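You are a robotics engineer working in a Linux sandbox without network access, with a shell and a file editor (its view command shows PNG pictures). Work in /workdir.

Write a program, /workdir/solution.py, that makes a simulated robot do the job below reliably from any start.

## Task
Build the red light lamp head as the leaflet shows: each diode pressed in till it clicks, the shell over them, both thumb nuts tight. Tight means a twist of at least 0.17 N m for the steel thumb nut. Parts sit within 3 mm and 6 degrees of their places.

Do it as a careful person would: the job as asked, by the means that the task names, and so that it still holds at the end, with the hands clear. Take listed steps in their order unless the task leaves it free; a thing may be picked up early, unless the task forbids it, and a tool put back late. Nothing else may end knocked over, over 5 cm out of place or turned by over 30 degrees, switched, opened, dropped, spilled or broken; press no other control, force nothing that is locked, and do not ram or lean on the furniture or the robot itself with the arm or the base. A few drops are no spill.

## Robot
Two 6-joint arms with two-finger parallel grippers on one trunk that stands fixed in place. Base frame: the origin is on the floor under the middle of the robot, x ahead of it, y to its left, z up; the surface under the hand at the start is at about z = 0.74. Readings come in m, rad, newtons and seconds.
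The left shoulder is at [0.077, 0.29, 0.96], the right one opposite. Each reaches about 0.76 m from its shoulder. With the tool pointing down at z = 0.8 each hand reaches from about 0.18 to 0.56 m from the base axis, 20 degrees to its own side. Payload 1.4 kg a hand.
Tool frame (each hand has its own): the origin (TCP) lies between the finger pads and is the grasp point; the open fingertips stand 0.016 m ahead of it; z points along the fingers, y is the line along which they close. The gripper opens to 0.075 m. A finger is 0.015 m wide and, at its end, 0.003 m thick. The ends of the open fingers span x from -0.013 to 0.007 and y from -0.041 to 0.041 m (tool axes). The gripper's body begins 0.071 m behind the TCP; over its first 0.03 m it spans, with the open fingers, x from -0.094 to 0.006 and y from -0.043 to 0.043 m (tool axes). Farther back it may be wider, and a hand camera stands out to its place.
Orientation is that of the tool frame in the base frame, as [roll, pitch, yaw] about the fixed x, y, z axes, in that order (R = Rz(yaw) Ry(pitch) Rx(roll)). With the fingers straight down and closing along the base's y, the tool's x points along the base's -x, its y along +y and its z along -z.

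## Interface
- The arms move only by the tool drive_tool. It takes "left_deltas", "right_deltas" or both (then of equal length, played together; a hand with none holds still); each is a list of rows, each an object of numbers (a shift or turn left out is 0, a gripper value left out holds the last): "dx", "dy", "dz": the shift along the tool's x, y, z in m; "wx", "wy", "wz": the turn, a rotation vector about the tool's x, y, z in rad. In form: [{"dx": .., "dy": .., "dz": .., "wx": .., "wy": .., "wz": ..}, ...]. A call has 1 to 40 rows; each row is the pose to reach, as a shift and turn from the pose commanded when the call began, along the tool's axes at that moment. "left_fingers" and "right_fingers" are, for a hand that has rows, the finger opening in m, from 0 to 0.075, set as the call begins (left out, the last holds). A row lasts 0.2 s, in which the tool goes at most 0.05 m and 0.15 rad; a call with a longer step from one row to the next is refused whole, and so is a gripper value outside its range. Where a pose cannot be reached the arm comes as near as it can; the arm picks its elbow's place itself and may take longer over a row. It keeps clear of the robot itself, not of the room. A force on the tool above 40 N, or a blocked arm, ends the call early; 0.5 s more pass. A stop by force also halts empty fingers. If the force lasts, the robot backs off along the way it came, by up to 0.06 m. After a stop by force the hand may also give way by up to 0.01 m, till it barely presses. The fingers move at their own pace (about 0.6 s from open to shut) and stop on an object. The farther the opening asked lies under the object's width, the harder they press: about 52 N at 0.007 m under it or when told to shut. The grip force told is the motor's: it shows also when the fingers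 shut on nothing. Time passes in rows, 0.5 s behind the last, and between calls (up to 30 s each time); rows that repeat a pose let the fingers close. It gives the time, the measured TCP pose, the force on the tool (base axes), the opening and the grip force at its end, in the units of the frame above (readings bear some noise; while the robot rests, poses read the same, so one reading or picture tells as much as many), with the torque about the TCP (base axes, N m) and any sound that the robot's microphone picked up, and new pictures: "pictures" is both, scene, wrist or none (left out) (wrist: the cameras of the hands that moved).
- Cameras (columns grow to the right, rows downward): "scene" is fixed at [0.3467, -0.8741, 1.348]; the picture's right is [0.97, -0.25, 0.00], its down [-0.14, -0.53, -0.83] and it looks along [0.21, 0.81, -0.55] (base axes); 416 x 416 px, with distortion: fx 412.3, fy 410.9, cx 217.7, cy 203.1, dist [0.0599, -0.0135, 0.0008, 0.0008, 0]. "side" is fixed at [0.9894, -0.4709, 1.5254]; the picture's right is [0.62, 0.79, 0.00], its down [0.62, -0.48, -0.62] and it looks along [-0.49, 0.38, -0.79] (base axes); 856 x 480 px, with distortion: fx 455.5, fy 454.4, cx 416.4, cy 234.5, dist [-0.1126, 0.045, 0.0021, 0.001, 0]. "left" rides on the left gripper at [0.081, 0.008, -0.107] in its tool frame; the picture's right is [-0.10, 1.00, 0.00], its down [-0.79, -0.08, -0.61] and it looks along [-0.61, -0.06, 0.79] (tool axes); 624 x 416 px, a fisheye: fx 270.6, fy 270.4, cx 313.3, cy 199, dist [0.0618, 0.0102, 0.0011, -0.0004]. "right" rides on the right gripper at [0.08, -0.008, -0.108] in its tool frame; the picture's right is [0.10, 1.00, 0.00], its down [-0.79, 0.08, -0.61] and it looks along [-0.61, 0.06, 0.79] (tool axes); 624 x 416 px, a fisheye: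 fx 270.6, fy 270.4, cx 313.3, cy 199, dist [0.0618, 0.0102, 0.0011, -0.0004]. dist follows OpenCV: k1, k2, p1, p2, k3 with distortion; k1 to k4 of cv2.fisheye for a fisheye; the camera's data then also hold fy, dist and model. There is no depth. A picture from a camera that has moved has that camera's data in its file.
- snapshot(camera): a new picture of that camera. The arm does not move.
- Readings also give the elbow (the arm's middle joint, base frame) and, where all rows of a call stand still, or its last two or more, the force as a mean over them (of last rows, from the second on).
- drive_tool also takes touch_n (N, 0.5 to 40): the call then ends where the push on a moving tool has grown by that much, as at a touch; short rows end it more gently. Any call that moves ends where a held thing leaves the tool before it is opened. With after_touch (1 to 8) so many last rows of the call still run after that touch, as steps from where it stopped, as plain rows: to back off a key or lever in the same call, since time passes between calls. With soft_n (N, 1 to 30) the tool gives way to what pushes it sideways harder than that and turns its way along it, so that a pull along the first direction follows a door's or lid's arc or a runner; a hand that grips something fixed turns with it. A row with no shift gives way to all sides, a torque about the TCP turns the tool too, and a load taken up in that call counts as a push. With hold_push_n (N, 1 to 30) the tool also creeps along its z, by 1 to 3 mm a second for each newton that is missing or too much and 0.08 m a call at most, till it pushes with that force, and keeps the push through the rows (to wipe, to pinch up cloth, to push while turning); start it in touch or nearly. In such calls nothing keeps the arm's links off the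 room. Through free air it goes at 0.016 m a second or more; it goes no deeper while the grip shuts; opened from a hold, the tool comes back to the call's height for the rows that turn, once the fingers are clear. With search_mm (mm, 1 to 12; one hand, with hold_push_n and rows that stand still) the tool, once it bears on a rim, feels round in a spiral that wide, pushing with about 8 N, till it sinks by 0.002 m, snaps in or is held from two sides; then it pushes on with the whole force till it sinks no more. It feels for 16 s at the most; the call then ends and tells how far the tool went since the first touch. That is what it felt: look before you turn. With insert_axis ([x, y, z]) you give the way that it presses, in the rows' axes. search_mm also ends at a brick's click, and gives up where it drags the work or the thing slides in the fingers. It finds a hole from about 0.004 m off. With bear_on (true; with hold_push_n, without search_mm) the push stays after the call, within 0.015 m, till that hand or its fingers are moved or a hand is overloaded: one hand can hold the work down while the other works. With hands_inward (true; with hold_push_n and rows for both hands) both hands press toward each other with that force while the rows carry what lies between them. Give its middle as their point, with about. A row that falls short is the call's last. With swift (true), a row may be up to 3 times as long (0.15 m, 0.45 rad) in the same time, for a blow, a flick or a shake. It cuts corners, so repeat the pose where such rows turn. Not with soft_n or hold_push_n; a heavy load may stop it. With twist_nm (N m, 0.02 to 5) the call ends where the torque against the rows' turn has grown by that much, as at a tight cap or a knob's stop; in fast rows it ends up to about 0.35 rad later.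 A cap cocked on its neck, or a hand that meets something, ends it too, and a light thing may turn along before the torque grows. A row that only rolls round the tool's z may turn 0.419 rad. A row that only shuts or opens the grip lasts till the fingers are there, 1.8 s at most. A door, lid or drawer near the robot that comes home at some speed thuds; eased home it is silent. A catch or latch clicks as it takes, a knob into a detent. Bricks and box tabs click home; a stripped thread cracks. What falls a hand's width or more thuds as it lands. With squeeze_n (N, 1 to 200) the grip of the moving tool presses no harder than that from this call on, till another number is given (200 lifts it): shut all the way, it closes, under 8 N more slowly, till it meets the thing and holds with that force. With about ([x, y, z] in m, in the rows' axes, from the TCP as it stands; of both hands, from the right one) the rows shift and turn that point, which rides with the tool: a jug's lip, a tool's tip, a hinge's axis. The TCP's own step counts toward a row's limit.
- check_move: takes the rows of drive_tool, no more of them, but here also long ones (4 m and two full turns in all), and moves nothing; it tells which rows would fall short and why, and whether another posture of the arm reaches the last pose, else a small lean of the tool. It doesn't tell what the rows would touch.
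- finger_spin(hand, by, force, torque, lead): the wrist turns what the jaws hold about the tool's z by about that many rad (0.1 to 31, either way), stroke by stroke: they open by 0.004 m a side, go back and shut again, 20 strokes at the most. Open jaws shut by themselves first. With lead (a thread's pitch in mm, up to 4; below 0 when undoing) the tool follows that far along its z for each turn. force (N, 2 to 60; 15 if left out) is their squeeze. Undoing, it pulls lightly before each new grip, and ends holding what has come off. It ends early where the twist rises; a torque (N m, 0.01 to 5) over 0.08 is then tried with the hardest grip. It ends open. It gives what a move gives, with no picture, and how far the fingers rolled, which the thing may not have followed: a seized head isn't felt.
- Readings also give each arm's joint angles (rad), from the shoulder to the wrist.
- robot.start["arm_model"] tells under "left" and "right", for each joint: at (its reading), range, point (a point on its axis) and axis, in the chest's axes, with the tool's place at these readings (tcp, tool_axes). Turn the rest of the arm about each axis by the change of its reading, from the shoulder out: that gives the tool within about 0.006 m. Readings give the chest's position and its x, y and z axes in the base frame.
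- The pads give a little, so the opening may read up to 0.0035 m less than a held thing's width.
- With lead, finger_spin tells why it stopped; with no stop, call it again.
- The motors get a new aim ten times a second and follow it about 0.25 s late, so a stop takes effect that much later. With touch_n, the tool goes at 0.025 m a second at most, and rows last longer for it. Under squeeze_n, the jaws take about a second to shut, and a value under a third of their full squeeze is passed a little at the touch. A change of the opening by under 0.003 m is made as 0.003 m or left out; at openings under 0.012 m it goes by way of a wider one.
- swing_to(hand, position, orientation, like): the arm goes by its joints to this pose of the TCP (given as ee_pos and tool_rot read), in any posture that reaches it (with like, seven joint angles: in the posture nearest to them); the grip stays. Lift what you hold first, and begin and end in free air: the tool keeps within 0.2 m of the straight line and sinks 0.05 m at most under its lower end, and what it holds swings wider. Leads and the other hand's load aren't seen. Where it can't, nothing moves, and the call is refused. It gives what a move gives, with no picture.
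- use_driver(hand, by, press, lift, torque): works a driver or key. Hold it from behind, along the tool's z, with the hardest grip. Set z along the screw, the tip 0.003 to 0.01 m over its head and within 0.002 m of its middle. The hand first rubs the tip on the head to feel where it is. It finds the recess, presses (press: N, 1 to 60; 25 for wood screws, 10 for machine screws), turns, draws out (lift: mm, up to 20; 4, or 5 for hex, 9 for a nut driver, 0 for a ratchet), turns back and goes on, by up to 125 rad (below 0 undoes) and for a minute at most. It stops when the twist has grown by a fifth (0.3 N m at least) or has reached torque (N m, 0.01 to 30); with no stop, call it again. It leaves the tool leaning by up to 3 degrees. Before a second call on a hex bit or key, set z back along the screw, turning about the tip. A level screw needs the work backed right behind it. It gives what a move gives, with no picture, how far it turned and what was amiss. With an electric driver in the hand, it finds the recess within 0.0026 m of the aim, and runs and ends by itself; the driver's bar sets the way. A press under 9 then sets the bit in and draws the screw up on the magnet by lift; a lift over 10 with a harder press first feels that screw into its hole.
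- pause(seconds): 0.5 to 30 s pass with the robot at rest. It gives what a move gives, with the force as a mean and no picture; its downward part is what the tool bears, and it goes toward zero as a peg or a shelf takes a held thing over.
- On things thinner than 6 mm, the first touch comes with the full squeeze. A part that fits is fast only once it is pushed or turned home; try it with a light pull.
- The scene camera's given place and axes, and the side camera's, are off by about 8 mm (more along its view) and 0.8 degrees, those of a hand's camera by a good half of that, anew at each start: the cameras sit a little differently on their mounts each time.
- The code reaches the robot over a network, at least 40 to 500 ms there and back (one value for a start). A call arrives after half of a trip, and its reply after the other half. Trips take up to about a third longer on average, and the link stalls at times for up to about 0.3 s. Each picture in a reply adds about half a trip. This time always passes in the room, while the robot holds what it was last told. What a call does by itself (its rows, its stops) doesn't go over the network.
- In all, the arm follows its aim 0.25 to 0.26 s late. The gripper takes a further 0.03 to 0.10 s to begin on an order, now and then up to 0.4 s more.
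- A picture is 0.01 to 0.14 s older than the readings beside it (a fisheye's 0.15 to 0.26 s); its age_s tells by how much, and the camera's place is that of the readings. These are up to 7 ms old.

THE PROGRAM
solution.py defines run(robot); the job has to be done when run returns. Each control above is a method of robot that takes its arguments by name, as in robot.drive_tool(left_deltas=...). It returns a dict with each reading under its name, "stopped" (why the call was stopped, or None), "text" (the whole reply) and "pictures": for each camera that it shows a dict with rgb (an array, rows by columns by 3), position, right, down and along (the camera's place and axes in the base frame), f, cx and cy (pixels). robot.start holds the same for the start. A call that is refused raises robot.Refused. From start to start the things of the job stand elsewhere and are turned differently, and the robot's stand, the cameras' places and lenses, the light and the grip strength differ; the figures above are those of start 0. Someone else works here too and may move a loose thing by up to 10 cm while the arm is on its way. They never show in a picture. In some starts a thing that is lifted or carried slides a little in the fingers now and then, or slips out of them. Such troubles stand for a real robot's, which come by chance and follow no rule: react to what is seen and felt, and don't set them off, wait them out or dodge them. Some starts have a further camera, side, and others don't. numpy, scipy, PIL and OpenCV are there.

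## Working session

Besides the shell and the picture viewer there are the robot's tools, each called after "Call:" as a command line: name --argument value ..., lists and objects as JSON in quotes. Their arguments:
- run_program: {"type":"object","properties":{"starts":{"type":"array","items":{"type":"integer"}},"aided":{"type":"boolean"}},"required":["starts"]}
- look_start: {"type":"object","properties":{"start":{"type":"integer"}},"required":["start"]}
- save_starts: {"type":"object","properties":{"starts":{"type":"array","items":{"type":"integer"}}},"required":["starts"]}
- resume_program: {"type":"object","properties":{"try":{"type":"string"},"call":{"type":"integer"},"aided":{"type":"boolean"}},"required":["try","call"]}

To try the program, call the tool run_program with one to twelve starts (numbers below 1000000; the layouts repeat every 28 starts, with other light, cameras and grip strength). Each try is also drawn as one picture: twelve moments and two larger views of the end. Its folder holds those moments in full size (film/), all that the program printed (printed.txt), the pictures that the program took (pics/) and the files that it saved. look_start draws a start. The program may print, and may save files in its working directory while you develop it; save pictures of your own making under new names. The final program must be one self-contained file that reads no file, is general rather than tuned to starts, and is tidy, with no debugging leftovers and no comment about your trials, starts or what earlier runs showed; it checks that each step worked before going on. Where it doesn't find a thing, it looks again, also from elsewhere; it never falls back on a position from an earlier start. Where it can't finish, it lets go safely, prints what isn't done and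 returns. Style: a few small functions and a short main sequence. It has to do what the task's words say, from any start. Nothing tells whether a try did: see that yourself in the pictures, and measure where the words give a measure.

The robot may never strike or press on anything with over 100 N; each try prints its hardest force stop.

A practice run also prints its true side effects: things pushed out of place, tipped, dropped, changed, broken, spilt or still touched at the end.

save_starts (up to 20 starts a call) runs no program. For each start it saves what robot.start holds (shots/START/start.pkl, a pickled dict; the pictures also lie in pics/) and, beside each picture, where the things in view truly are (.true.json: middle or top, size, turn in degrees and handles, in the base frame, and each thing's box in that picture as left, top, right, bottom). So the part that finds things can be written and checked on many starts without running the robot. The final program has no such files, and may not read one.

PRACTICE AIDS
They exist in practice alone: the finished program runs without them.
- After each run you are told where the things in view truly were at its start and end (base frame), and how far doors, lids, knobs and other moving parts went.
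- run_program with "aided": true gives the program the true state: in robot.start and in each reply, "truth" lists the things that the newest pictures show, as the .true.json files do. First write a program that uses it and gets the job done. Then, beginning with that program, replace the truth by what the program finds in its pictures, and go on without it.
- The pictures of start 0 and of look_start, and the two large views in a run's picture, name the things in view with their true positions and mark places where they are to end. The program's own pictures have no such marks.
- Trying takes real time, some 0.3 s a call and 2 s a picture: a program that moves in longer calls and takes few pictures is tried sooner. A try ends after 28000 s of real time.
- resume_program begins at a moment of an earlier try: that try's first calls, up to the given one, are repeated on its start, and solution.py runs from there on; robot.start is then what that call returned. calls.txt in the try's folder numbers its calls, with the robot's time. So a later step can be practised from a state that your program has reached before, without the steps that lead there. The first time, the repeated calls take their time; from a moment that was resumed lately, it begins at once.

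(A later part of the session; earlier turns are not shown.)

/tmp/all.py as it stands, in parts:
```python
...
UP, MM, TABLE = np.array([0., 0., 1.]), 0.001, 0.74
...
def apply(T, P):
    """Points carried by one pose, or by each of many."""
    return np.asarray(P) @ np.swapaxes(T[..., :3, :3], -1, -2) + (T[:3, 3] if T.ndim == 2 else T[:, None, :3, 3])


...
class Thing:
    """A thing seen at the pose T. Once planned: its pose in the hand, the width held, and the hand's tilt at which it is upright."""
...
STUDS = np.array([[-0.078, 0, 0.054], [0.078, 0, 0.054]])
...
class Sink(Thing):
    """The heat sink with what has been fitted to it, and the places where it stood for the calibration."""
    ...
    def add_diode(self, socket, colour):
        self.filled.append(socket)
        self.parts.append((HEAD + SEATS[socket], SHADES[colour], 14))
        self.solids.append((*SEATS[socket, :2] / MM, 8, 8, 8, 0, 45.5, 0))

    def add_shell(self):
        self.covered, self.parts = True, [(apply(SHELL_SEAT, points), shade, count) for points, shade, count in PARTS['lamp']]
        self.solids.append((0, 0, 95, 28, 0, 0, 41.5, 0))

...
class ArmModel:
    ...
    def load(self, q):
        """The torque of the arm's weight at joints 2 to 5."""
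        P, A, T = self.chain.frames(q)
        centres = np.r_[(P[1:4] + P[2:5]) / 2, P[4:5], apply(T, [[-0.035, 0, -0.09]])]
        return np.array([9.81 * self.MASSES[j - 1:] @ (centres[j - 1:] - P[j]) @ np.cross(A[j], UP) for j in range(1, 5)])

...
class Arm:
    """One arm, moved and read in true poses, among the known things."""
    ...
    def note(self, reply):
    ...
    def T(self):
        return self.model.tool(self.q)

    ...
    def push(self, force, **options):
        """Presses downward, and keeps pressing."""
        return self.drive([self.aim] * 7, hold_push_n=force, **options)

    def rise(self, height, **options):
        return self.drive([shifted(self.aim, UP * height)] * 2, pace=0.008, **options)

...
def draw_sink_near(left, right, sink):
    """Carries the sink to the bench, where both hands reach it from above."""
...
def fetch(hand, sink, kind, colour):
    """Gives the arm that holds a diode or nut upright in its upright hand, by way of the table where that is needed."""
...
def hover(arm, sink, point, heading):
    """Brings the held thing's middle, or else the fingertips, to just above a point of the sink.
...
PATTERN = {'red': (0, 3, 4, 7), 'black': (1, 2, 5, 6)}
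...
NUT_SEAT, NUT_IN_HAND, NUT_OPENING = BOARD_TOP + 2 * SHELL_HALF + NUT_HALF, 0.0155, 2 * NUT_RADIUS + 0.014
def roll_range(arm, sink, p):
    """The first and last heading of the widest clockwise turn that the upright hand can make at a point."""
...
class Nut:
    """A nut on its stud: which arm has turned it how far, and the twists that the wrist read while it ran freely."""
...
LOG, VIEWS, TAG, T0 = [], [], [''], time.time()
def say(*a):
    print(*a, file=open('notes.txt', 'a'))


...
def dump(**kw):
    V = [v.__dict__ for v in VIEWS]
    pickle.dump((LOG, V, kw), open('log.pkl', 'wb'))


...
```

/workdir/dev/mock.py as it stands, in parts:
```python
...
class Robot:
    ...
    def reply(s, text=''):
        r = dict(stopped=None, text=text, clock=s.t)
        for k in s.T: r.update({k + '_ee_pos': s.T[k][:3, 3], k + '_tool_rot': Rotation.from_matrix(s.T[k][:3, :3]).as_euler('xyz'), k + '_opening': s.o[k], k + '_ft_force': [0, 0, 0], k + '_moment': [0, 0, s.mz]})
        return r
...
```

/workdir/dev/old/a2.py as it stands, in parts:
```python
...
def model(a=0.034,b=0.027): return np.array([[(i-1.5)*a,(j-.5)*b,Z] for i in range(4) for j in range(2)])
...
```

```bash
cd /workdir/dev && cat > a63.py <<'EOF'
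import re,glob,pickle,numpy as np
np.set_printoptions(precision=1,suppress=True,linewidth=200)
for d in sorted(glob.glob('/workdir/runs/04[024]_*')):
    L=open(d+'/notes.txt').read().split('\n')
    calls=open(d+'/calls.txt').read().split('\n')
    for i,l in enumerate(L):
        if l.startswith('   dropped'):
            p=np.array(re.findall(r'\[(.*?)\]',l)[0].split(),float)
            m=re.search(r't=([\d.]+) (nut\d).*touch: \[(.*?)\](.*)',L[i-1])
            hv=[x for x in L[i-3:i] if 'hover miss' in x]
            if m:
                w=np.array(m.group(3).split(','),float)*1e3
                print(d[-3:],m.group(2),'t',m.group(1),'touch at',p-w,'went',w,m.group(4)[32:75], hv[0][13:32] if hv else '')
            else: print(d[-3:],'--',p,L[i-1][:80])
EOF
python3 a63.py; sed -n 1,3p ../runs/044_start127/calls.txt; grep -n search ../runs/044_start127/calls.txt | tail -6 | cut -c1-200
```

```text
100 nut0 t 1445.4 touch at [ 0.6 -0.1 -1. ] went [-0.3  0.2 -2.4]   [ 0.1  0.  -0.6  0
100 nut1 t 1859.8 touch at [ 0.7 -1.2 -0.9] went [ 0.1  0.2 -2.9]   [ 0.5 -0.1  0.2 -0
101 nut0 t 1101.4 touch at [ 0.4  0.4 -1.9] went [-0.4 -0.1 -2.3]   [ 0.3  0.   0.8 -0
101 nut1 t 1455.7 touch at [-0.2 -0.9 -0.9] went [ 0.  -0.1 -2.9]   [ 0.1  0.2 -0.1 -0
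102 nut0 t 1051.8 touch at [-0.7  0.4  7.1] went [-3.7 -0.3 -8.3] ): it sank and bears again, or is held from  [-0.5  0.3  1.  -0
102 nut1 t 1386.4 touch at [-0.5  0.5 -1.5] went [ 0.2  0.1 -3. ]   [-0.2 -0.3  0.2  0
103 nut0 t 1136.1 touch at [0.3 0.9 8.3] went [-2.  -1.1 -8.3] ): it sank and bears again, or is held from  [ 0.7 -1.5 -0.1  0
103 nut1 t 1647.1 touch at [-0.1 -0.4 -1.4] went [-0.3  0.3 -2.2]   [-0.3 -0.   0.3  0
104 nut0 t 1113.5 touch at [-0.3 -0.6 -1.9] went [ 0.   0.1 -1.8]   [ 0.2  0.4  0.6  0
104 nut1 t 1469.4 touch at [-0.3  0.6  6.8] went [-0.1  0.3  0. ]   [-0.3  0.2 -0.5 -0
104 nut1 t 1527.3 touch at [-1.3  0.1  7.3] went [-0.1  0.3  0. ]   [ 1.2 -0.2  2.   0
104 nut1 t 1587.8 touch at [-1.1  1.4 -0.7] went [ 0.2  0.2 -1.3]   [0.5 0.5 0.4 0.1 0
105 nut0 t 1211.9 touch at [-1.8  1.1 -1.3] went [ 0.  -0.1 -2.8]   [ 0.4 -0.2  0.1 -0
105 nut1 t 1658.2 touch at [-0.2  0.3 -1.8] went [-0.1  0.  -2.1]   [-0.   0.3  0.6 -0
106 nut0 t 1184.3 touch at [-1.9  0.8 -0.9] went [ 0.   0.1 -2.4]   [-0.1  0.2  0.  -0
106 nut1 t 1562.3 touch at [-1.3  0.4 -1. ] went [ 0.1  0.2 -2.8]   [-0.3 -0.6 -0.2  0
107 nut0 t 1003.2 touch at [-1.   0.6 -1. ] went [-0.2  0.5 -2.1]   [ 0.1  0.3 -0.2 -0
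107 nut1 t 1361.6 touch at [-1.   0.8 -0.4] went [ 0.1  0.1 -2.9]   [-0.1 -0.2 -0.2  0
108 nut0 t 1206.3 touch at [ 0.1  0.2 -2.3] went [ 0.   0.1 -1.9]   [-0.7 -0.4 -0.4  0
108 nut1 t 1559.0 touch at [-0.2  0.5  6.8] went [-4.4 -0.1 -8.4] ): it sank and bears again, or is held from  [ 0.1 -0.3 -0.4  0
109 nut0 t 1187.4 touch at [-0.2  0.5  8.1] went [-0.9 -1.6 -8.3] ): it sank and bears again, or is held from  [-0.1  0.4  0.  -0
109 nut1 t 1536.2 touch at [-1.2  2.  -0.8] went [-0.1  0.1 -2.6]   [ 0.3  0.4  0.  -0
110 nut0 t 1161.2 touch at [-0.1  0.  -0.7] went [ 0.1  0.4 -2.3]   [-0.1 -0.2 -0.  -0
110 nut1 t 1524.3 touch at [ 1.4 -0.9  0.3] went [-0.1  0.1 -2.9]   [-0.1 -0.4 -0.3 -0
111 nut0 t 1103.0 touch at [0.6 0.6 7.4] went [-0.5  0.1  0. ]   [-0.4  0.1 -0.3 -0
111 nut0 t 1161.0 touch at [ 1.2 -0.7  7. ] went [-0.4  0.1  0. ]   [ 0.3 -0.6 -0.2 -0
111 nut0 t 1255.8 touch at [0.  0.4 7.1] went [-0.4  0.1  0. ]   [ 0.1  0.1  0.2 -0
111 nut0 t 1311.1 touch at [-1.9 -2.3 -1.3] went [ 0.   0.5 -1.6]   [ 0.3 -0.1  0.5 -0
111 nut1 t 1849.0 touch at [0.6 0.1 8. ] went [-1.3 -0.9 -8.3] ): it sank and bears again, or is held from  [-0.5 -0.1  0.5 -0
112 nut0 t 1205.5 touch at [ 0.7 -0.3  5.5] went [-1.8 -0.7 -8.5] ): it sank and bears again, or is held from  [-0.3 -0.6  0.   0
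112 nut1 t 1559.6 touch at [0.3 0.2 6. ] went [0.  0.4 0. ]   [-0.  -1.   0.3  0
112 nut1 t 1624.5 touch at [ 0.8 -1.1 -1.6] went [ 0.1  0.2 -3. ]   [-0.7  0.1  0.   0
114 nut0 t 1109.3 touch at [ 0.3 -0.8  7.8] went [-1.7 -0.6 -8.5] ): it sank and bears again, or is held from  [-0.  -0.  -0.2  0
114 nut1 t 1475.7 touch at [0.1 0.5 7.7] went [0.1 0.3 0.1]   [ 0.2  0.2  0.3  0
114 nut1 t 1536.8 touch at [ 1.8 -1.6  7.9] went [ 0.   0.3 -0.1]   [ 0.3  0.2  0.2  0
114 nut1 t 1599.4 touch at [ 1.3 -1.4  8. ] went [ 0.   0.4 -0.1]   [ 0.2  0.4  0.1 -0
114 nut1 t 1661.0 touch at [ 1.1 -0.8 -0.9] went [-0.1  0.2 -2.6]   [-0.3  0.5  0.5 -0
115 nut0 t 1270.0 touch at [-1.7  1.4 -1.7] went [-0.2  0.3 -2.1]   [ 0.9  0.1  0.7  0
115 nut1 t 1685.0 touch at [-0.4  1.  -1.8] went [-0.2  0.  -2.1]   [-0.1  0.1  0.6  0
116 nut0 t 1249.9 touch at [ 0.2 -0.3  6.8] went [-2.4 -1.1 -8.4] ): it sank and bears again, or is held from  [-0.3 -0.1 -0.1  0
116 nut1 t 1601.1 touch at [-0.3  0.1  5.8] went [-0.4  0.1  0.1]   [-0.6  0.3  0.4 -0
116 nut1 t 1662.9 touch at [-0.1  0.2  6.6] went [-0.3  0.   0.1]   [-0.3  0.2  0.6 -0
116 nut1 t 1717.7 touch at [0.1 0.3 7.4] went [-5.  -0.3 -8.4] ): it sank and bears again, or is held from  [ 0.2 -0.6 -0.1  0
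117 nut0 t 1270.2 touch at [ 0.8 -0.1  7.6] went [-3.9  0.6 -8.5] ): it sank and bears again, or is held from  [-0.   0.5  0.3 -0
117 nut1 t 1636.1 touch at [-2.   0.  -2.2] went [ 0.  -0.1 -2.3]   [-0.1  0.2 -0.2 -0
118 nut0 t 1229.1 touch at [-2.   1.  -0.5] went [ 0.1  0.  -2.5]   [-0.3  0.1  1.4 -0
118 nut1 t 1622.7 touch at [0.7 0.6 8.9] went [-1.7 -1.3 -8.5] ): it sank and bears again, or is held from  [ 0.3 -0.2 -0.2  0
119 nut0 t 1090.8 touch at [-2.7  0.8 -0.9] went [ 0.   0.  -2.8]   [-0.7 -0.2  0.7  0
119 nut1 t 1447.9 touch at [-0.9  0.1 -0.8] went [ 0.   0.  -2.9]   [ 0.4 -0.5  0.   0
120 nut0 t 1202.8 touch at [0.9 0.1 8.7] went [-3.  -1.1 -8.3] ): it sank and bears again, or is held from  [-0.1 -0.4  0.2 -0
120 nut1 t 1551.2 touch at [ 1.6 -0.8 -0.7] went [-0.4  0.3 -3.1]   [ 0.3 -0.5 -0.1 -0
121 nut0 t 1287.9 touch at [0.5 0.3 7. ] went [-1.9 -1.  -8.7] ): it sank and bears again, or is held from  [ 0.1  0.6  0.1 -0
121 nut1 t 1691.5 touch at [ 0.3 -0.8 -0.8] went [-0.2  0.1 -2.3]   [-0.1 -0.  -0.1 -0
113 nut0 t 1033.1 touch at [-1.2 -0.4 -1. ] went [-0.2  0.  -0.8]   [-0.7 -0.7 -0.4  0
113 nut1 t 1377.7 touch at [ 0.8 -2.4  0.1] went [-0.3  0.  -2.4]   [-0.1 -0.5  0.3 -0
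115 nut0 t 1265.2 touch at [0.2 0.5 8.4] went [-2.8  0.7 -8.3] ): it sank and bears again, or is held from  [-0.   0.2  0.3 -0
115 nut1 t 1689.2 touch at [-1.3  0.4 -1.1] went [ 0.3  0.1 -3. ]   [-0.  -0.  -0.5  0
122 nut0 t 927.8 touch at [-0.1  0.5 -2.4] went [ 0.   0.2 -1.3]   [-0.3  0.1  0.   0
122 nut1 t 1357.9 touch at [-1.5  1.4 -1.3] went [ 0.2  0.1 -2.7]   [ 0.1  0.3  0.   0
123 nut0 t 1212.0 touch at [-0.5  1.4  8.5] went [-2.6 -0.5 -8.5] ): it sank and bears again, or is held from  [-0.2 -0.4  0.  -0
123 nut1 t 1538.5 touch at [-1.  -0.8 -1.6] went [-0.4 -0.2 -2.3]   [-0.3  0.1  0.2 -0
124 nut0 t 1174.4 touch at [-0.9  0.4 -1.6] went [-0.2  0.2 -2.1]   [-0.5 -0.1  0.7 -0
124 nut1 t 1583.1 touch at [-0.7  2.  -1.4] went [ 0.3 -0.1 -3.1]   [ 0.6 -0.1  0.5  0
125 nut0 t 985.9 touch at [-0.6 -0.4 -2.1] went [-0.3  0.2 -1.8]   [-0.   0.2  0.7  0
125 nut1 t 1354.8 touch at [-1.5  0.8  0.3] went [ 0.1  0.  -2.9]   [ 0.1 -0.8  0.1  0
126 nut0 t 1123.8 touch at [ 0.3  0.6 -1. ] went [-0.2  0.  -2.7]   [-0.1  0.   0.1 -0
126 nut1 t 1463.2 touch at [-0.2  0.5  8.8] went [ 1.6 -0.4 -8.3] ): it sank and bears again, or is held from  [-0.  -0.1  0.1 -0
127 nut0 t 1550.0 touch at [-0.4  0.4 -0.9] went [-0.1  0.3 -1.8]   [-0.   0.1 -0.3 -0
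127 nut1 t 1902.3 touch at [-0.4  1.2  7.1] went [0.  0.3 0. ]   [-0.1  0.4  0.8  0
127 nut1 t 1958.8 touch at [ 0.4 -0.2  7.6] went [0.4 0.5 0. ]   [-0.  -0.4 -0.1  0
127 nut1 t 2019.1 touch at [ 1.  -0.5  7.1] went [0.6 0.5 0. ]   [ 0.4  0.2  0.6 -0
127 nut1 t 2075.0 touch at [-1.   0.9  8.2] went [-4.4  1.9 -8.4] ): it sank and bears again, or is held from  [-0.3 -0.5  0.4  0
128 nut0 t 1428.1 touch at [ 0.  -1.5  0.3] went [-0.1  0.3 -2.7]   [-0.1  0.5 -0.1 -0
128 nut1 t 1755.4 touch at [-0.1 -1.4  7.7] went [-2.   1.2 -8.5] ): it sank and bears again, or is held from  [ 0.5  0.1  0.2 -0
129 nut0 t 1237.3 touch at [-0.6 -0.5  6.6] went [-1.7  0.8 -8.8] ): it sank and bears again, or is held from  [-0.1  0.3 -0.2 -0
129 nut1 t 1632.6 touch at [ 0.6 -0.5 -1.1] went [-0.1  0.2 -3.1]   [-0.1 -0.1  0.5  0
130 nut0 t 1170.9 touch at [0.2 1.  6.7] went [-3.1 -0.4 -8.5] ): it sank and bears again, or is held from  [ 0.1  0.4 -0.  -0
130 nut1 t 1552.0 touch at [-1.1  0.6 -1.2] went [ 0.2  0.1 -2.9]   [-0.2  0.2  0.4 -0
131 nut0 t 1625.4 touch at [0.  0.3 9.2] went [-3.9  0.8 -8.5] ): it sank and bears again, or is held from  [ 0.1  0.2  0.3 -0
131 nut1 t 1989.4 touch at [ 0.8 -0.5  8. ] went [-1.1 -1.  -8.3] ): it sank and bears again, or is held from  [-0.   0.  -0.5 -0
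1 2.7 s drive_tool
2 6.3 s drive_tool
3 6.5 s snapshot
```

```bash
cd /workdir/dev && cat x6.py b.sh; for r in 044_start127 042_start114 042_start116; do python3 - <<EOF
import pickle
LOG,V,kw=pickle.load(open('/workdir/runs/$r/log.pkl','rb'))
c=kw['kept']['shell']['clock']; print('$r',c,[l for l in open('/workdir/runs/$r/calls.txt') if abs(float(l.split()[1])-c)<1.5])
EOF
done
```

```text
from nuts import *

def truth_nut(view, p):
    return nearest_truth(view, 'nut', p)

def run(robot):
    global align
    np.random.seed(int(abs(robot.start['left_ft_force'][0]) * 100))
    sink = Sink(); things = [sink]
    left, right = Arm(robot, 'left', things), Arm(robot, 'right', things)
    left.other, right.other = right, left
    POSES = []
    try:
        prepare(robot, left, right, sink)
        TAG[0] = 'x'
        arm = fetch(right, sink, 'nut', 'steel'); nut = arm.held; stage(arm)
        real = align
        align = lambda view, parts, T, *a: (1, T)
        nut.T = pose(nut.at + UP * 0.002, rot([np.pi, 0, 0]))
        for step in range(3):
            TAG[0] = 'x%d' % step
            n = len(VIEWS)
            if step:
                for _ in range(2): arm.survey(nut.at + circle(5, 0.012), 3, 0.15)
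                TAG[0] = 's%d' % step
                keep = list(things); survey(right, sink); things[:] = keep
            POSES.append((n, len(VIEWS), nut.T.copy())); say(step, nut.T[:3, 3] * 1e3, nut.T[:3, 2] * 100, truth_nut(VIEWS[n] if step else VIEWS[-1], nut.at))
            if step == 2: break
            nut.tries = 0
            holder = pick(arm, nut)
            if not holder: break
            stage(holder)
    except Stuck as e:
        print(e)
    finally:
        dump(S=sink.T, models=(left.model.x, right.model.x), poses=POSES, things=[(t.kind, t.T, t.colour) for t in things])
cd /workdir/dev; ./mk.sh geom.py cam.py sinkv.py room.py fit.py diodev.py partsv.py model.py arm.py calib.py handle.py small.py diodes.py shell.py nuts.py $EXTRA $([ -z "$FINAL" ] && echo xlog.py) ${1:-main.py}
044_start127 1473.7 ['710 1473.7 s drive_tool\n', '711 1473.8 s snapshot\n']
042_start114 1044.6 ['516 1044.6 s drive_tool\n', '517 1044.7 s snapshot\n']
042_start116 1178.7 ['574 1178.7 s drive_tool\n', '575 1178.8 s snapshot\n']
```

```bash
cd /workdir/dev && cat x5.py; cat x4.py | head -40; cat mk.sh; cat model.py
```

```text
def restore(robot, name):
    st = pickle.load(open('/workdir/dev/%s.pkl' % name, 'rb'))
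    class R: start = st['start']
    sink = Sink(); things = [sink]
    left, right = Arm(R, 'left', things), Arm(R, 'right', things)
    left.other, right.other = right, left
    for a, x in zip((left, right), st['models']):
        a.robot, a.model.x, a.model.sightings = robot, x, [1]
        a.q = a.chain.solve(read_pose(robot.start, a.side))[0]; a.note(robot.start); a.aim = a.read
    return st, left, right, sink


def run(robot):
    robot.start = dict(robot.pause(seconds=0.5))
    st, left, arm, sink = restore(robot, 's2')
    left.parked, arm.aim, arm.q = True, st['aim'], st['q']
    sink.T = on_table(0.3035, -0.018, rad(59.4))
    for k in range(8): sink.add_diode(k, 'red')
    sink.add_shell()
    sink.turned = 37
    stud = STUDS[0]
    def state():
        arm.look()
        (_, sy, _), (_, ny, _) = truth_of('sink', 'nut', p)
        return sy, (ny - sy + 180) % 360 - 180
    for push, sense, most in ((4, 1, 16), (10, 1, 10), (18, 1, 10), (27, 1, 5), (10, 1, 5), (27, -1, 10)):
        p, first, last = turn_back(arm, sink, stud * [1, 1, 0] + UP * (NUT_SEAT + NUT_IN_HAND))
        if sense < 0:
            roll(arm, p + UP * 0.014, first, first - 1.8); first -= 1.8
        grip_nut(arm, pose(p, facing(first)))
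        arm.push(push)
        s0, r0 = state()
        say('push', push, 'sink', s0, 'rel', r0, 'Mz', arm.moment[2])
        for k in range(most):
            first -= roll(arm, np.r_[p[:2], arm.T[2, 3]], first, first - 0.15 * sense, hold_push_n=push)
            m, F = arm.moment[2], arm.force
            m2 = [arm.note(robot.pause(seconds=0.5))['right_moment'][2] for _ in range(2)]
            s, r = state()
            say('   ', k, 'sink', s, 'rel', r, 'Mz %.2f' % m, m2, F, 'z %.1f' % ((arm.T[2, 3] - p[2]) * 1e3), 'open %.1f' % (arm.opening * 1e3))
            if abs(s - s0) >= 6: break
        release_nut(arm)
    say(arm.reply['text'])
def run(robot):
    things = []
    left, right = Arm(robot, 'left', things), Arm(robot, 'right', things)
    left.other, right.other = right, left
    t = [t for t in robot.start['truth'] if t['name'] == 'diode tray'][0]
    S, arm, n = on_table(*t['centre'][:2], rad(t['yaw'])), left, 40000
    heading, tilt, roll = (np.random.uniform(-1, 1, (n, 3)) * [3.1, 0.9, 0.3]).T
    T = pose(np.random.uniform([0.24, -0.25, 0.83], [0.62, 0.4, 0.95], (n, 3)), facing(heading, tilt) @ rot(np.outer(roll, [1, 0, 0])))
    camera = T @ arm.model.nominal_mount
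    hand, seen = apply(T, np.r_[BODY, [[0, 0, 0]]]), apply(inv(camera), apply(S, HOLDER))
    good = (arm.model.room(T) > 0.08) & (hand[..., 2].min(1) > TABLE + 0.085) & (hand[..., 0].max(1) < 0.65) \
        & (norm(seen).max(1) < 0.32) & (abs(arm.model.lens.lens(seen) - [312, 105]) < [190, 80]).all((1, 2)) \
        & (unit(camera[:, :3, 3] - S[:3, 3])[:, 2] > 0.5)
    good[good] = clearance([], T[good], hand_points(OPEN)) > 0.025
    found, chosen = arm.chain.solve(T[good])[0], [arm.q]
    for _ in range(50):
        chosen.append(found[norm((found[:, None] - chosen) * [3, 2, 1.5, 1, 1, 0.6]).min(1).argmax()])
    for q in chosen[1:]:
        arm.travel(arm.chain.fk(q))
        arm.look()
        VIEWS[-1].joints = arm.reply['left_joint angles']
        VIEWS[-1].chest = arm.reply['chest position']
    dump(S=S)
#!/bin/bash
# mk.sh files... ; FINAL=1 strips the debugging lines
cd /workdir/dev
for f in "$@"; do grep -v '^from [a-z_]* import \*' $f | sed '/./,$!d'; echo; echo; done > /tmp/all.py
if [ -n "$FINAL" ]; then grep -v '#dbg' /tmp/all.py | sed -e :a -e '/^\n*$/{$d;N;ba' -e '}' > ../solution.py; else cp /tmp/all.py ../solution.py; fi
python3 -m py_compile ../solution.py && echo built $(wc -l < ../solution.py)
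from room import *

# ---------------------------------------------------------------- the arms' geometry and its calibration

def read_pose(reply, side):
    return pose(reply[side + '_ee_pos'], Rotation.from_euler('xyz', reply[side + '_tool_rot']).as_matrix())


class Chain:
    """Forward and inverse kinematics of one arm."""
    UPPER, FORE, WRIST, REACH_OUT = 0.264, np.array([0.245, 0.06]), 0.074, 0.02
    TOOL = np.array([0.044, 0, 0.1662])
    FLIP = np.diag([-1., 1, -1])

    def __init__(self, start, side):
        model = start['arm_model'][side]
        self.sign = 1 if side == 'left' else -1
        self.range = np.delete(np.array(model['range']), 2, 0)
        self.base = np.array(start['chest position']) + np.array(model['point'][0]) * [1, 1, 0]

    def frames(self, q):
        """Points on the joints' axes, the axes, and the tool's pose."""
        s = self.sign
        R1 = rot([0, 0, -s * q[0]])
        shoulder = self.base + R1[:, 0] * self.REACH_OUT
        elbow = shoulder + R1 @ [np.sin(q[1]), 0, np.cos(q[1])] * self.UPPER
        wrist = elbow + R1 @ rot([0, q[1] + q[2] - np.pi / 2, 0]) @ [self.FORE[0], 0, self.FORE[1]]
        R4 = R1 @ rot([0, q[1] + q[2] + q[3] - np.pi, 0])
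        hub = wrist - R4[:, 2] * self.WRIST
        R6 = R4 @ rot([s * (q[4] - np.pi / 2), 0, 0]) @ rot([0, 0, s * q[5]]) @ self.FLIP
        points = np.array([self.base, shoulder, elbow, wrist, hub, hub])
        axes = np.array([-s * UP, R1[:, 1], R1[:, 1], R1[:, 1], s * R4[:, 0], -s * R6[:, 2]])
        return points, axes, pose(hub + R6 @ self.TOOL, R6)

    def fk(self, q):
        return self.frames(q)[2]

    def solve(self, T):
        """Joint angles for poses (..., 4, 4), and how far the elbow stays from straight (negative: out of reach)."""
        s, R = self.sign, T[..., :3, :3]
        hub = T[..., :3, 3] - R @ self.TOOL - self.base
        yaw = np.arctan2(hub[..., 1], hub[..., 0])
        c, n = np.cos(yaw)[..., None], np.sin(yaw)[..., None]
        M = R @ self.FLIP
        M0, M1, M2 = c * M[..., 0, :] + n * M[..., 1, :], c * M[..., 1, :] - n * M[..., 0, :], M[..., 2, :]
        pitch = np.arctan2(M0[..., 2], M2[..., 2])
        swing, roll = -np.arcsin(np.clip(M1[..., 2], -1, 1)), np.arctan2(M1[..., 0], M1[..., 1])
        x = np.hypot(hub[..., 0], hub[..., 1]) - self.REACH_OUT + self.WRIST * np.sin(pitch)
        z = hub[..., 2] + self.WRIST * np.cos(pitch)
        fore = np.hypot(*self.FORE)
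        cos = (x * x + z * z - self.UPPER ** 2 - fore ** 2) / (2 * self.UPPER * fore)
        bend = np.arccos(np.clip(cos, -1, 1))
        q2 = np.arctan2(x, z) - np.arctan2(fore * np.sin(bend), self.UPPER + fore * np.cos(bend))
        q3 = bend + np.arctan2(self.FORE[1], self.FORE[0])
        q = np.stack([-s * yaw, q2, q3, pitch + np.pi - q2 - q3, np.pi / 2 + s * swing, s * roll], -1)
        return q, np.where(cos < 1, bend - 0.2, 1 - cos - 0.2)

    def hub(self, T):
        """The poses of the wrist's hub, with x along its motor, for poses of the tool."""
        return T @ pose(-self.TOOL, turn(np.pi + self.sign * self.solve(T)[0][..., 5]))


def finger_outline(opening):
    """Points on the outline of the fingertips as their own camera sees it, with the outline's direction and side."""
    corners = np.array([[6.5, 7, -8], [6.5, 2.7, 16], [6.5, 0, 16], [-4.7, 0, 16], [-22.9, 0.3, -4]]) / 1000 + [0, opening / 2, 0]
    rows = [((a + t * (b - a)) * [1, s, 1], unit(b - a) * [1, s, 1], s) for s in (-1, 1)
            for a, b, n in zip(corners, corners[1:], (8, 2, 5, 6)) for t in np.linspace(0.2, 0.8, n)]
    return [np.array(column) for column in zip(*rows)]


def find_fingers(views, mount, opening):
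    """Points of the fingers' outline, the pixels where they show, and the outline's normals there."""
    view, grey = views[0], np.percentile([v.rgb.mean(-1) for v in views], 70, axis=0).astype(np.float32)
    P, along, side = finger_outline(opening)

    def outline(shift):
        Q = apply(inv(mount @ pose(shift)), P)
        uv = view.lens(Q)
        return uv, unit(view.lens(Q + 1e-4 * along @ mount[:3, :3]) - uv) @ [[0, 1], [-1, 0]] * side[:, None]

    slides, best = np.stack(np.meshgrid(np.arange(-34, 35), np.arange(-34, 35)), -1).reshape(-1, 1, 2), (-np.inf, None)
    for depth in np.arange(-0.03, 0.031, 0.002):
        uv, normal = outline([0, 0, depth])
        score = (view.sample(uv + slides + 1.5 * normal, grey) - view.sample(uv + slides - 1.2 * normal, grey)).sum(1)
        best = max(best, (score.max(), [*(-slides[score.argmax(), 0] * (0.148 - depth) / view.f), depth]))
    shift, offsets = best[1], np.arange(-3, 3.1, 0.25)
    for _ in range(3):
        uv, normal = outline(shift)
        lines = cv2.GaussianBlur(view.sample(uv[:, None] + offsets[:, None] * normal[:, None], grey), (0, 1), 2)
        found = uv + normal * (offsets[0] + 0.25 * (peak(lines[:, 2:] - lines[:, :-2]) + 1))[:, None]
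        shift = gauss_newton(lambda x: np.sum((outline(x)[0] - found) * normal, 1), shift, 3, 0.4)[0]
    return P, found, normal


class ArmModel:
    """Where the fingers and the camera truly are for given joint readings.

    Its unknowns x: the joints' zeros (6), the camera's seat (6), the joints' give (4), the shoulder's place and lean (5).
    """
    MASSES = np.array([1.47, 0.98, 0.47, 0.4, 0.7])
    GUESS = np.r_[np.zeros(12), 0.0006, 0.0016, 0.007, 0.012, np.zeros(5)]
    SPREAD = np.r_[[0.03] * 6, 0.004, 0.004, 0.008, [0.006] * 3, 0.0003, 0.0004, 0.0015, 0.003, 0.012, 0.004, 0.005, 0.006, 0.012]
    PLAY = np.array([0.0016, 0.0004, 0, 0, 0.0004, 0])

    def __init__(self, start, side):
        self.chain, self.x, self.lens = Chain(start, side), self.GUESS.copy(), View(start['pictures'][side])
        self.nominal_mount = inv(read_pose(start, side)) @ self.lens.T
        self.fingers, self.sightings = None, []

    def load(self, q):
        """The torque of the arm's weight at joints 2 to 5."""
        P, A, T = self.chain.frames(q)
        centres = np.r_[(P[1:4] + P[2:5]) / 2, P[4:5], apply(T, [[-0.035, 0, -0.09]])]
        return np.array([9.81 * self.MASSES[j - 1:] @ (centres[j - 1:] - P[j]) @ np.cross(A[j], UP) for j in range(1, 5)])

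    def bend(self, load, x):
        return x[:6] + np.r_[0, x[12:16] * load, 0]

    def shoulder(self, x):
        return pose(self.chain.base) @ twist(np.r_[x[16:21], 0]) @ pose(-self.chain.base)

    def tool(self, q):
        return self.shoulder(self.x) @ self.chain.fk(q + self.bend(self.load(q), self.x))

    def mount(self, x=None):
        return self.nominal_mount @ twist((self.x if x is None else x)[6:12])

    def joints(self, T):
        """The joint readings at which the tool truly is at T."""
        q = self.chain.solve(inv(self.shoulder(self.x)) @ T)[0]
        return q - self.bend(self.load(q - self.x[:6]), self.x)

    def room(self, T):
        """How far poses (..., 4, 4) stay from the joints' limits; negative where they are out of reach."""
        q, stretch = self.chain.solve(inv(self.shoulder(self.x)) @ T)
        q = q - self.x[:6]
        return np.minimum(stretch - self.x[2], np.minimum(q - self.chain.range[:, 0], self.chain.range[:, 1] - q).min(-1))

    def doubt(self, T):
        """How far the elbow is opened toward full stretch, where the model is not to be trusted."""
        return np.maximum(1.1 - self.chain.solve(inv(self.shoulder(self.x)) @ T)[0][..., 2], 0)

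    def sighting(self, q, seen, weight, place):
        """What the calibration needs of the sink's pose in the camera's frame, as seen at joint readings q."""
        axes = self.chain.frames(q)
        camera = axes[2] @ self.nominal_mount @ seen
        play = np.vstack([camera[:3, :3].T @ np.cross(axes[1], camera[:3, 3] - axes[0]).T, camera[:3, :3].T @ axes[1].T])
        spread = np.linalg.inv(weight.T @ weight) * 3 + play @ play.T * 0.0007 ** 2 + np.diag([0.0002] * 3 + [0.001] * 3) ** 2
        return q, self.load(q), inv(seen), np.linalg.inv(np.linalg.cholesky(spread)), place

    def misses(self, x, places):
        mount, back = self.mount(x), inv(self.shoulder(x))
        rows = [W @ untwist(unseen @ inv(self.chain.fk(q + self.bend(load, x)) @ mount) @ back @ places[k]) for q, load, unseen, W, k in self.sightings]
        if self.fingers:
            P, uv, normal = self.fingers
            rows.append(np.sum((self.lens.lens(apply(inv(mount), P)) - uv) * normal, 1) / 0.4)
        return np.concatenate(rows + [(x - self.GUESS) / self.SPREAD])


def calibrate(models, places):
    """Fits the arms' errors and the places where the sink stood to all sightings of it."""
    n = len(ArmModel.GUESS)
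    first = np.ravel([[S[0, 3], S[1, 3], yaw_of(S)] for S in places])
    stands = lambda x: on_table(*x[n * len(models):].reshape(-1, 3).T)
    misses = lambda x: np.concatenate([m.misses(x[n * k:n * k + n], stands(x)) for k, m in enumerate(models)] + [x[n * len(models):] - first])
    x = gauss_newton(misses, np.concatenate([m.x for m in models] + [first]), 3, 3)[0]
    for k, m in enumerate(models):
        m.x = x[n * k:n * k + n]
    return list(stands(x))
```

Call:
save_starts --starts '[127,114,116]'

```text
shots/127: start.pkl, pics/000_scene.true.json, pics/000_right.true.json, pics/000_left.true.json, pics/000_side.true.json
shots/114: start.pkl, pics/000_scene.true.json, pics/000_right.true.json, pics/000_left.true.json, pics/000_side.true.json
shots/116: start.pkl, pics/000_scene.true.json, pics/000_right.true.json, pics/000_left.true.json, pics/000_side.true.json
```

```bash
cd /workdir/dev && cat > xr.py <<'EOF'
def restore(robot, tries, name):
    now = robot.pause(seconds=0.5)
    kept = {r: pickle.load(open('/workdir/runs/%s/log.pkl' % r, 'rb'))[2]['kept'][name] for r in tries}
    r = min(tries, key=lambda r: abs(kept[r]['clock'] - now['clock']))
    st = kept[r]
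    class R: start = pickle.load(open('/workdir/shots/%s/start.pkl' % r.split('start')[1], 'rb'))
    sink = Sink(); things = [sink] + [Thing(k, np.array(T), c) for k, T, c in st['things']]
    left, right = Arm(R, 'left', things), Arm(R, 'right', things)
    left.other, right.other = right, left
    for a, s in zip((left, right), st['arms']):
        a.robot, a.model.x, a.model.sightings, a.parked, a.aim, a.q = robot, np.array(s['x']), [1], s['parked'], np.array(s['aim']), np.array(s['q'])
        a.note(now)
    sink.T = np.array(st['sink'])
    for c, ks in PATTERN.items():
        for k in ks: sink.add_diode(k, c)
    if st['covered']: sink.add_shell()
    say('restored', r)
    return left, right, sink
EOF
cat > x9.py <<'EOF'
def run(robot):
    np.random.seed(0)
    left, right, sink = restore(robot, ['044_start127', '042_start114', '042_start116'], 'shell')
    TAG[0] = 'nut1'
    try:
        draw_sink_near(left, right, sink)
        arm = fetch(right, sink, 'nut', 'steel')
        plan = [(1, dx, dy, 0) for dx in (-2, -1, 0, 1) for dy in (-1, 0, 1)] + [(0, dx, dy, 0) for dx in (-2, -1, 0, 1) for dy in (-1, 0, 1)]
        plan += [(1, dx, dy, w) for dx, dy in ((1.2, 0), (-2.5, 0), (0, 2), (0, -2)) for w in (4, 6, 9)]
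        for k, dx, dy, w in plan:
            nut = Nut(sink, STUDS[k])
            first, last = roll_range(arm, sink, apply(sink.T, nut.middle) + UP * NUT_IN_HAND)
            off = np.array([dx, dy, 0]) * MM
            home = hover(arm, sink, nut.middle + off @ sink.T[:3, :3], first)
            if home is None:
                say('XX lost'); break
            before, t = arm.T, arm.reply['clock']
            arm.push(7, **({'search_mm': w} if w else {}))
            say('XX stud', k, 'off', dx, dy, 'w', w, 'hover', (before - home)[:2, 3] * 1e3 + [dx, dy], 'end', (arm.T - home)[:3, 3] * 1e3 + [dx, dy, 0], 'ON' if arm.T[2, 3] - home[2, 3] < 0.004 else '--', 't %.0f' % (arm.reply['clock'] - t), arm.force)
            arm.rise(0.03)
    except Stuck as e:
        print(e)
    finally:
        dump(S=sink.T)
EOF
EXTRA=xr.py ./b.sh x9.py
```

```text
built 2003
```

Call:
resume_program --try "044_start127" --call 710

```text
start 127: the program ran to its end; ended at 2071 s after 335 calls; force stops 0; side effects: rl nut is still touched; picture: runs/046_start127/film.png
truly, at the start (base frame, m): lamp heat sink middle [0.492, -0.032, 0.767], turned -34.0 degrees; lamp shell middle [0.5, -0.242, 0.751], turned 0.0 degrees; red diode middle [0.432, 0.225, 0.748], turned -167.0 degrees; black diode middle [0.498, 0.242, 0.748], turned 29.0 degrees; black diode middle [0.359, 0.17, 0.748], turned -80.0 degrees; red diode middle [0.389, 0.242, 0.748], turned -37.0 degrees; red diode middle [0.536, 0.189, 0.756], turned -39.0 degrees; black diode middle [0.531, 0.082, 0.755], turned -3.0 degrees; black diode middle [0.574, 0.115, 0.759], turned -88.0 degrees; red diode middle [0.572, 0.161, 0.759], turned -88.0 degrees; steel thumb nut middle [0.427,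 -0.308, 0.751], turned 108.0 degrees; steel thumb nut middle [0.474, -0.302, 0.751], turned 92.0 degrees; diode tray middle [0.504, 0.136, 0.746], turned -88.0 degrees; shell tray middle [0.5, -0.27, 0.746], turned -90.0 degrees
truly, at the end (base frame, m): lamp heat sink middle [0.273, -0.009, 0.767], turned 77.0 degrees; lamp shell middle [0.273, -0.009, 0.774], turned 77.0 degrees; red diode middle [0.271, 0.042, 0.773], turned 132.0 degrees; black diode middle [0.263, 0.01, 0.773], turned -123.0 degrees; black diode middle [0.248, -0.054, 0.773], turned 123.0 degrees; red diode middle [0.274, -0.061, 0.773], turned -54.0 degrees; red diode middle [0.29, 0.004, 0.773], turned 24.0 degrees; black diode middle [0.297, 0.036, 0.773], turned -100.0 degrees; black diode middle [0.282, -0.029, 0.773], turned 148.0 degrees; red diode middle [0.256, -0.022, 0.773], turned -152.0 degrees; steel thumb nut middle [0.289, 0.065, 0.82], turned 167.0 degrees; steel thumb nut middle [0.474, -0.302, 0.751], turned 91.0 degrees; diode tray middle [0.506, 0.137, 0.746], turned -88.0 degrees; shell tray middle [0.5, -0.27, 0.746], turned -90.0 degrees
```

Call:
resume_program --try "042_start114" --call 516

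```text
start 114: the program ran to its end; ended at 1440 s after 277 calls; force stops 0; side effects: rl nut is still touched; picture: runs/047_start114/film.png
truly, at the start (base frame, m): lamp heat sink middle [0.468, -0.046, 0.767], turned 172.0 degrees; lamp shell middle [0.5, -0.242, 0.751], turned 0.0 degrees; red diode middle [0.498, 0.203, 0.756], turned -118.0 degrees; black diode middle [0.395, 0.14, 0.756], turned -48.0 degrees; black diode middle [0.44, 0.097, 0.752], turned -92.0 degrees; red diode middle [0.552, 0.24, 0.748], turned -170.0 degrees; red diode middle [0.501, 0.098, 0.756], turned -147.0 degrees; black diode middle [0.396, 0.19, 0.756], turned -83.0 degrees; black diode middle [0.564, 0.127, 0.759], turned -90.0 degrees; red diode middle [0.564, 0.173, 0.759], turned -90.0 degrees; steel thumb nut middle [0.534, -0.15, 0.747], turned 61.0 degrees; steel thumb nut middle [0.54, -0.316, 0.751], turned -90.0 degrees; diode tray middle [0.495, 0.15, 0.746], turned -90.0 degrees; shell tray middle [0.5, -0.27, 0.746], turned -90.0 degrees
truly, at the end (base frame, m): lamp heat sink middle [0.288, -0.008, 0.794], turned -113.0 degrees; lamp shell middle [0.288, -0.008, 0.801], turned 67.0 degrees; red diode middle [0.295, 0.042, 0.801], turned -63.0 degrees; black diode middle [0.257, -0.049, 0.799], turned 10.0 degrees; black diode middle [0.282, 0.012, 0.801], turned 137.0 degrees; red diode middle [0.307, 0.002, 0.8], turned -171.0 degrees; red diode middle [0.281, -0.059, 0.799], turned 175.0 degrees; black diode middle [0.294, -0.029, 0.799], turned 26.0 degrees; black diode middle [0.32, 0.032, 0.8], turned 165.0 degrees; red diode middle [0.269, -0.018, 0.8], turned 106.0 degrees; steel thumb nut middle [0.319, 0.063, 0.821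], turned -152.0 degrees; steel thumb nut middle [0.54, -0.316, 0.751], turned -90.0 degrees; diode tray middle [0.495, 0.15, 0.746], turned -90.0 degrees; shell tray middle [0.5, -0.27, 0.746], turned -90.0 degrees
```

```bash
cd /workdir/runs && for d in 046_start127 047_start114; do echo == $d; cat $d/printed.txt; grep "XX\|LOST\|stopped" $d/notes.txt | cut -c1-170 | tr -s ' '; done
```

```text
== 046_start127
XX stud 1 off -2 -1 w 0 hover [-2.3 -1.2] end [-2.1 -1.4 7.4] -- t 2 [-2. -0.7 4.8]
XX stud 1 off -2 0 w 0 hover [-2.4 -0.3] end [-2.2 -0.2 7.1] -- t 2 [-1.9 -1.1 5.9]
XX stud 1 off -2 1 w 0 hover [-1.9 0.8] end [-1.5 0.5 7. ] -- t 2 [-1.5 -1. 6.1]
XX stud 1 off -1 -1 w 0 hover [-1.1 -0. ] end [-0.7 -0.1 -1.1] ON t 2 [-0.7 0.2 9.5]
XX stud 1 off -1 0 w 0 hover [-0.4 0.1] end [-0. -0.3 -1.2] ON t 2 [-0.7 -0.3 8.2]
XX stud 1 off -1 1 w 0 hover [-0.7 1.4] end [-1.3 -0.2 7.2] -- t 2 [-1.5 -0.6 7.7]
XX stud 1 off 0 -1 w 0 hover [0.6 0.2] end [ 0.6 -0.4 -1.2] ON t 2 [-2.6 -0.8 7.7]
XX stud 1 off 0 0 w 0 hover [ 0.1 -0.4] end [0.8 0.1 7.5] -- t 2 [-0.3 -0.3 7.3]
XX stud 1 off 0 1 w 0 hover [-0.1 1.2] end [ 0.1 0.1 -0.3] ON t 2 [-1.7 0.5 7.6]
XX stud 1 off 1 -1 w 0 hover [ 0.9 -1.7] end [ 1.7 -1. 7.7] -- t 2 [-1.3 -0.4 8. ]
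XX stud 1 off 1 0 w 0 hover [0.8 0.2] end [ 0.7 -0.3 -0.1] ON t 2 [-0.5 2.2 9.5]
XX stud 1 off 1 1 w 0 hover [0.9 1.5] end [1.3 0.1 7.9] -- t 2 [-0.5 0.5 8. ]
XX stud 0 off -2 -1 w 0 hover [-2.1 -1.1] end [-2.1 -1.6 6.9] -- t 2 [-1.4 1.3 8. ]
XX stud 0 off -2 0 w 0 hover [-2. 0.1] end [-2.2 -0.4 7. ] -- t 2 [-0.3 -0.3 6.8]
XX stud 0 off -2 1 w 0 hover [-1.7 0.8] end [-1.7 0.4 7. ] -- t 2 [-0.7 1.7 8.5]
XX stud 0 off -1 -1 w 0 hover [-0.6 -1. ] end [ 0. -1. 7.1] -- t 2 [-0.8 0.9 6.3]
XX stud 0 off -1 0 w 0 hover [-1.3 0. ] end [-1.1 -0. 7. ] -- t 2 [-1.3 0.2 7.4]
XX stud 0 off -1 1 w 0 hover [-1.2 1.2] end [-1.3 0.8 6.7] -- t 2 [-0.5 1.3 7.6]
XX stud 0 off 0 -1 w 0 hover [-0.2 -0.7] end [ 0.2 -0.5 7. ] -- t 2 [-1.5 1.5 8.8]
XX stud 0 off 0 0 w 0 hover [ 0.2 -0.1] end [ 0.3 -0.2 6.8] -- t 2 [-0.2 0.7 6.8]
XX stud 0 off 0 1 w 0 hover [-0.5 0.6] end [ 0.2 0.9 -1.6] ON t 2 [-1.2 1.4 12. ]
XX stud 0 off 1 -1 w 0 hover [ 1.1 -0.9] end [ 1. -1.6 7.3] -- t 2 [-0.1 0.7 7.3]
XX stud 0 off 1 0 w 0 hover [0.4 0. ] end [ 0.8 0.2 -1.7] ON t 2 [-2.8 -0.8 10.4]
XX stud 0 off 1 1 w 0 hover [1.2 0.9] end [1.4 0.7 6.8] -- t 2 [-0.3 1.7 6.3]
XX stud 1 off 1.2 0 w 4 hover [ 0.6 -0. ] end [1.5 0.4 7.6] -- t 18 [-1.1 -0.3 6.8]
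 [t=1821.4 nut1] ['the right tool went since the first touch: [-0.0026, 0.0012, -0.0085]', 'stopped in row 7 (right hand): it sank and bears again, or is held from two 
XX stud 1 off 1.2 0 w 6 hover [1.6 0. ] end [-0.1 -0.4 0. ] ON t 17 [-1.6 -1.5 -2.1]
 [t=1842.4 nut1] ['the right tool went since the first touch: [-0.0048, 0.0006, -0.0088]', 'stopped in row 7 (right hand): it sank and bears again, or is held from two 
XX stud 1 off 1.2 0 w 9 hover [1.5 0. ] end [-3.9 0.8 -0.7] ON t 15 [1.2 1.9 2.6]
XX stud 1 off -2.5 0 w 4 hover [-2.5 0.3] end [-2.3 0.3 -4.3] ON t 18 [-0.8 0.7 8.2]
XX stud 1 off -2.5 0 w 6 hover [-2.4 -0.3] end [ 3.4 -3.4 4. ] -- t 18 [0.7 2.9 6.6]
XX stud 1 off -2.5 0 w 9 hover [-2.7 -0.6] end [ 3.2 -0.1 4.3] -- t 18 [-0.3 4.5 9.1]
XX stud 1 off 0 2 w 4 hover [0. 1.8] end [ 0.2 1. -5.2] ON t 18 [-0.6 -0.4 6.3]
XX stud 1 off 0 2 w 6 hover [-0.2 2.4] end [ 2.6 2.2 -4.4] ON t 18 [-3.7 1.9 11.2]
 [t=1995.0 nut1] ['the right tool went since the first touch: [-0.0016, -0.0013, -0.0084]', 'stopped in row 7 (right hand): it sank and bears again, or is held from two
XX stud 1 off 0 2 w 9 hover [-0.1 1.6] end [-1.2 0.2 -3.8] ON t 10 [-0.7 -0.7 0.2]
XX stud 1 off 0 -2 w 4 hover [ 0.1 -1.9] end [ 1.3 -1.4 3.7] ON t 18 [-1.4 -1.2 4.7]
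 [t=2045.7 nut1] ['the right tool went since the first touch: [-0.0001, 0.0046, -0.0082]', 'stopped in row 7 (right hand): it sank and bears again, or is held from two 
XX stud 1 off 0 -2 w 6 hover [-0.1 -2.4] end [-0.8 2.1 -3.6] ON t 17 [-0.8 -3.4 -0.4]
 [t=2069.3 nut1] ['the right tool went since the first touch: [-0.0014, 0.0048, -0.0082]', 'stopped in row 7 (right hand): it sank and bears again, or is held from two 
XX stud 1 off 0 -2 w 9 hover [ 0. -2.2] end [-1.6 2.7 -3.7] ON t 17 [-1.5 -2.4 -1.2]
== 047_start114
XX stud 1 off -2 -1 w 0 hover [-2.3 -1.3] end [-1.5 -0. -1.1] ON t 2 [-1.5 -0.1 10.6]
XX stud 1 off -2 0 w 0 hover [-1.9 -0.1] end [-1.4 0.6 -0.8] ON t 2 [-0.2 -0.5 8.3]
XX stud 1 off -2 1 w 0 hover [-1.9 0.7] end [-1.8 0. -0.8] ON t 2 [-1.7 -1.1 7.4]
XX stud 1 off -1 -1 w 0 hover [-0.5 -1. ] end [ 0. -1.9 7.3] -- t 2 [-0.8 1.2 7.3]
XX stud 1 off -1 0 w 0 hover [-1.2 0.1] end [-1. -0.3 -1.1] ON t 2 [-2.6 -0.9 9.3]
XX stud 1 off -1 1 w 0 hover [-1.3 0.7] end [ 0.3 -0.1 7.3] -- t 2 [-0.9 1.1 7.8]
XX stud 1 off 0 -1 w 0 hover [-0.2 -1.5] end [ 0. -1.2 -1. ] ON t 2 [-0.5 1.6 10.1]
XX stud 1 off 0 0 w 0 hover [ 0.4 -0.1] end [ 0.8 -0.7 7.4] -- t 2 [-1.1 -0.4 6.7]
XX stud 1 off 0 1 w 0 hover [-0.1 1.4] end [-0.7 0.6 -0.8] ON t 2 [-1.3 -1.6 6.3]
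XX stud 1 off 1 -1 w 0 hover [ 1.5 -1.4] end [ 2.7 -1. 7. ] -- t 2 [0.4 0.2 7.9]
XX stud 1 off 1 0 w 0 hover [ 0.5 -0.1] end [1. 0.2 8. ] -- t 2 [-1.1 0.7 8.5]
XX stud 1 off 1 1 w 0 hover [1.1 1.2] end [1.7 0.1 7.4] -- t 2 [-0.7 0.3 6.7]
XX stud 0 off -2 -1 w 0 hover [-2.3 -1.2] end [-1.9 -0.8 5.8] -- t 2 [-0.7 0.4 8.2]
XX stud 0 off -2 0 w 0 hover [-1.9 -0.2] end [-1.5 0.7 -2.2] ON t 2 [-1.5 -1. 10.6]
XX stud 0 off -2 1 w 0 hover [-2.1 0.5] end [-1.7 0.4 -2.1] ON t 2 [-0.5 0.8 11.2]
XX stud 0 off -1 -1 w 0 hover [-0.6 -1.6] end [-0.7 -1.1 6.5] -- t 2 [-0.8 -0.1 8.6]
XX stud 0 off -1 0 w 0 hover [-1.5 0.1] end [-1.1 0.2 -2. ] ON t 2 [-1.8 0.4 7.5]
XX stud 0 off -1 1 w 0 hover [-1. 1.2] end [-1.1 0.5 -1.8] ON t 2 [-1.8 -0.4 7.6]
XX stud 0 off 0 -1 w 0 hover [ 0.4 -1. ] end [ 0.5 -0.7 6.2] -- t 2 [0. 0.9 8.5]
XX stud 0 off 0 0 w 0 hover [-0.1 0.1] end [ 0.1 -0.2 6.4] -- t 2 [-1.1 -0.4 6.3]
XX stud 0 off 0 1 w 0 hover [-0.1 1.1] end [0.1 1.2 6.5] -- t 2 [-1.5 0.8 7. ]
XX stud 0 off 1 -1 w 0 hover [ 0.8 -0.9] end [ 0.8 -1.6 6.1] -- t 2 [0.8 0.9 6.7]
XX stud 0 off 1 0 w 0 hover [ 0.5 -0.7] end [ 0.4 -0.8 6. ] -- t 2 [-1. -0.7 7.3]
XX stud 0 off 1 1 w 0 hover [0.7 1.1] end [0.9 1. 6.4] -- t 2 [-0.9 -1.3 6.6]
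XX stud 1 off 1.2 0 w 4 hover [1.5 0.2] end [ 1.6 -0.7 7.5] -- t 17 [-1.4 0.7 6.4]
 [t=1385.8 nut1] ['the right tool went since the first touch: [-0.0053, -0.0007, -0.0084]', 'stopped in row 7 (right hand): it sank and bears again, or is held from two
XX stud 1 off 1.2 0 w 6 hover [1.6 0. ] end [-4. 0.8 -0.1] ON t 15 [ 0.5 -1.5 0.1]
 [t=1409.5 nut1] ['the right tool went since the first touch: [-0.0047, 0.0017, -0.0084]', 'stopped in row 7 (right hand): it sank and bears again, or is held from two 
XX stud 1 off 1.2 0 w 9 hover [ 1.1 -0.1] end [-3.1 0.9 0.1] ON t 16 [ 0.8 -0.6 -1.2]
XX stud 1 off -2.5 0 w 4 hover [-2.6 0.2] end [-1.8 -0.2 -3.2] ON t 18 [-1.5 -0.5 5.9]
XX lost
```

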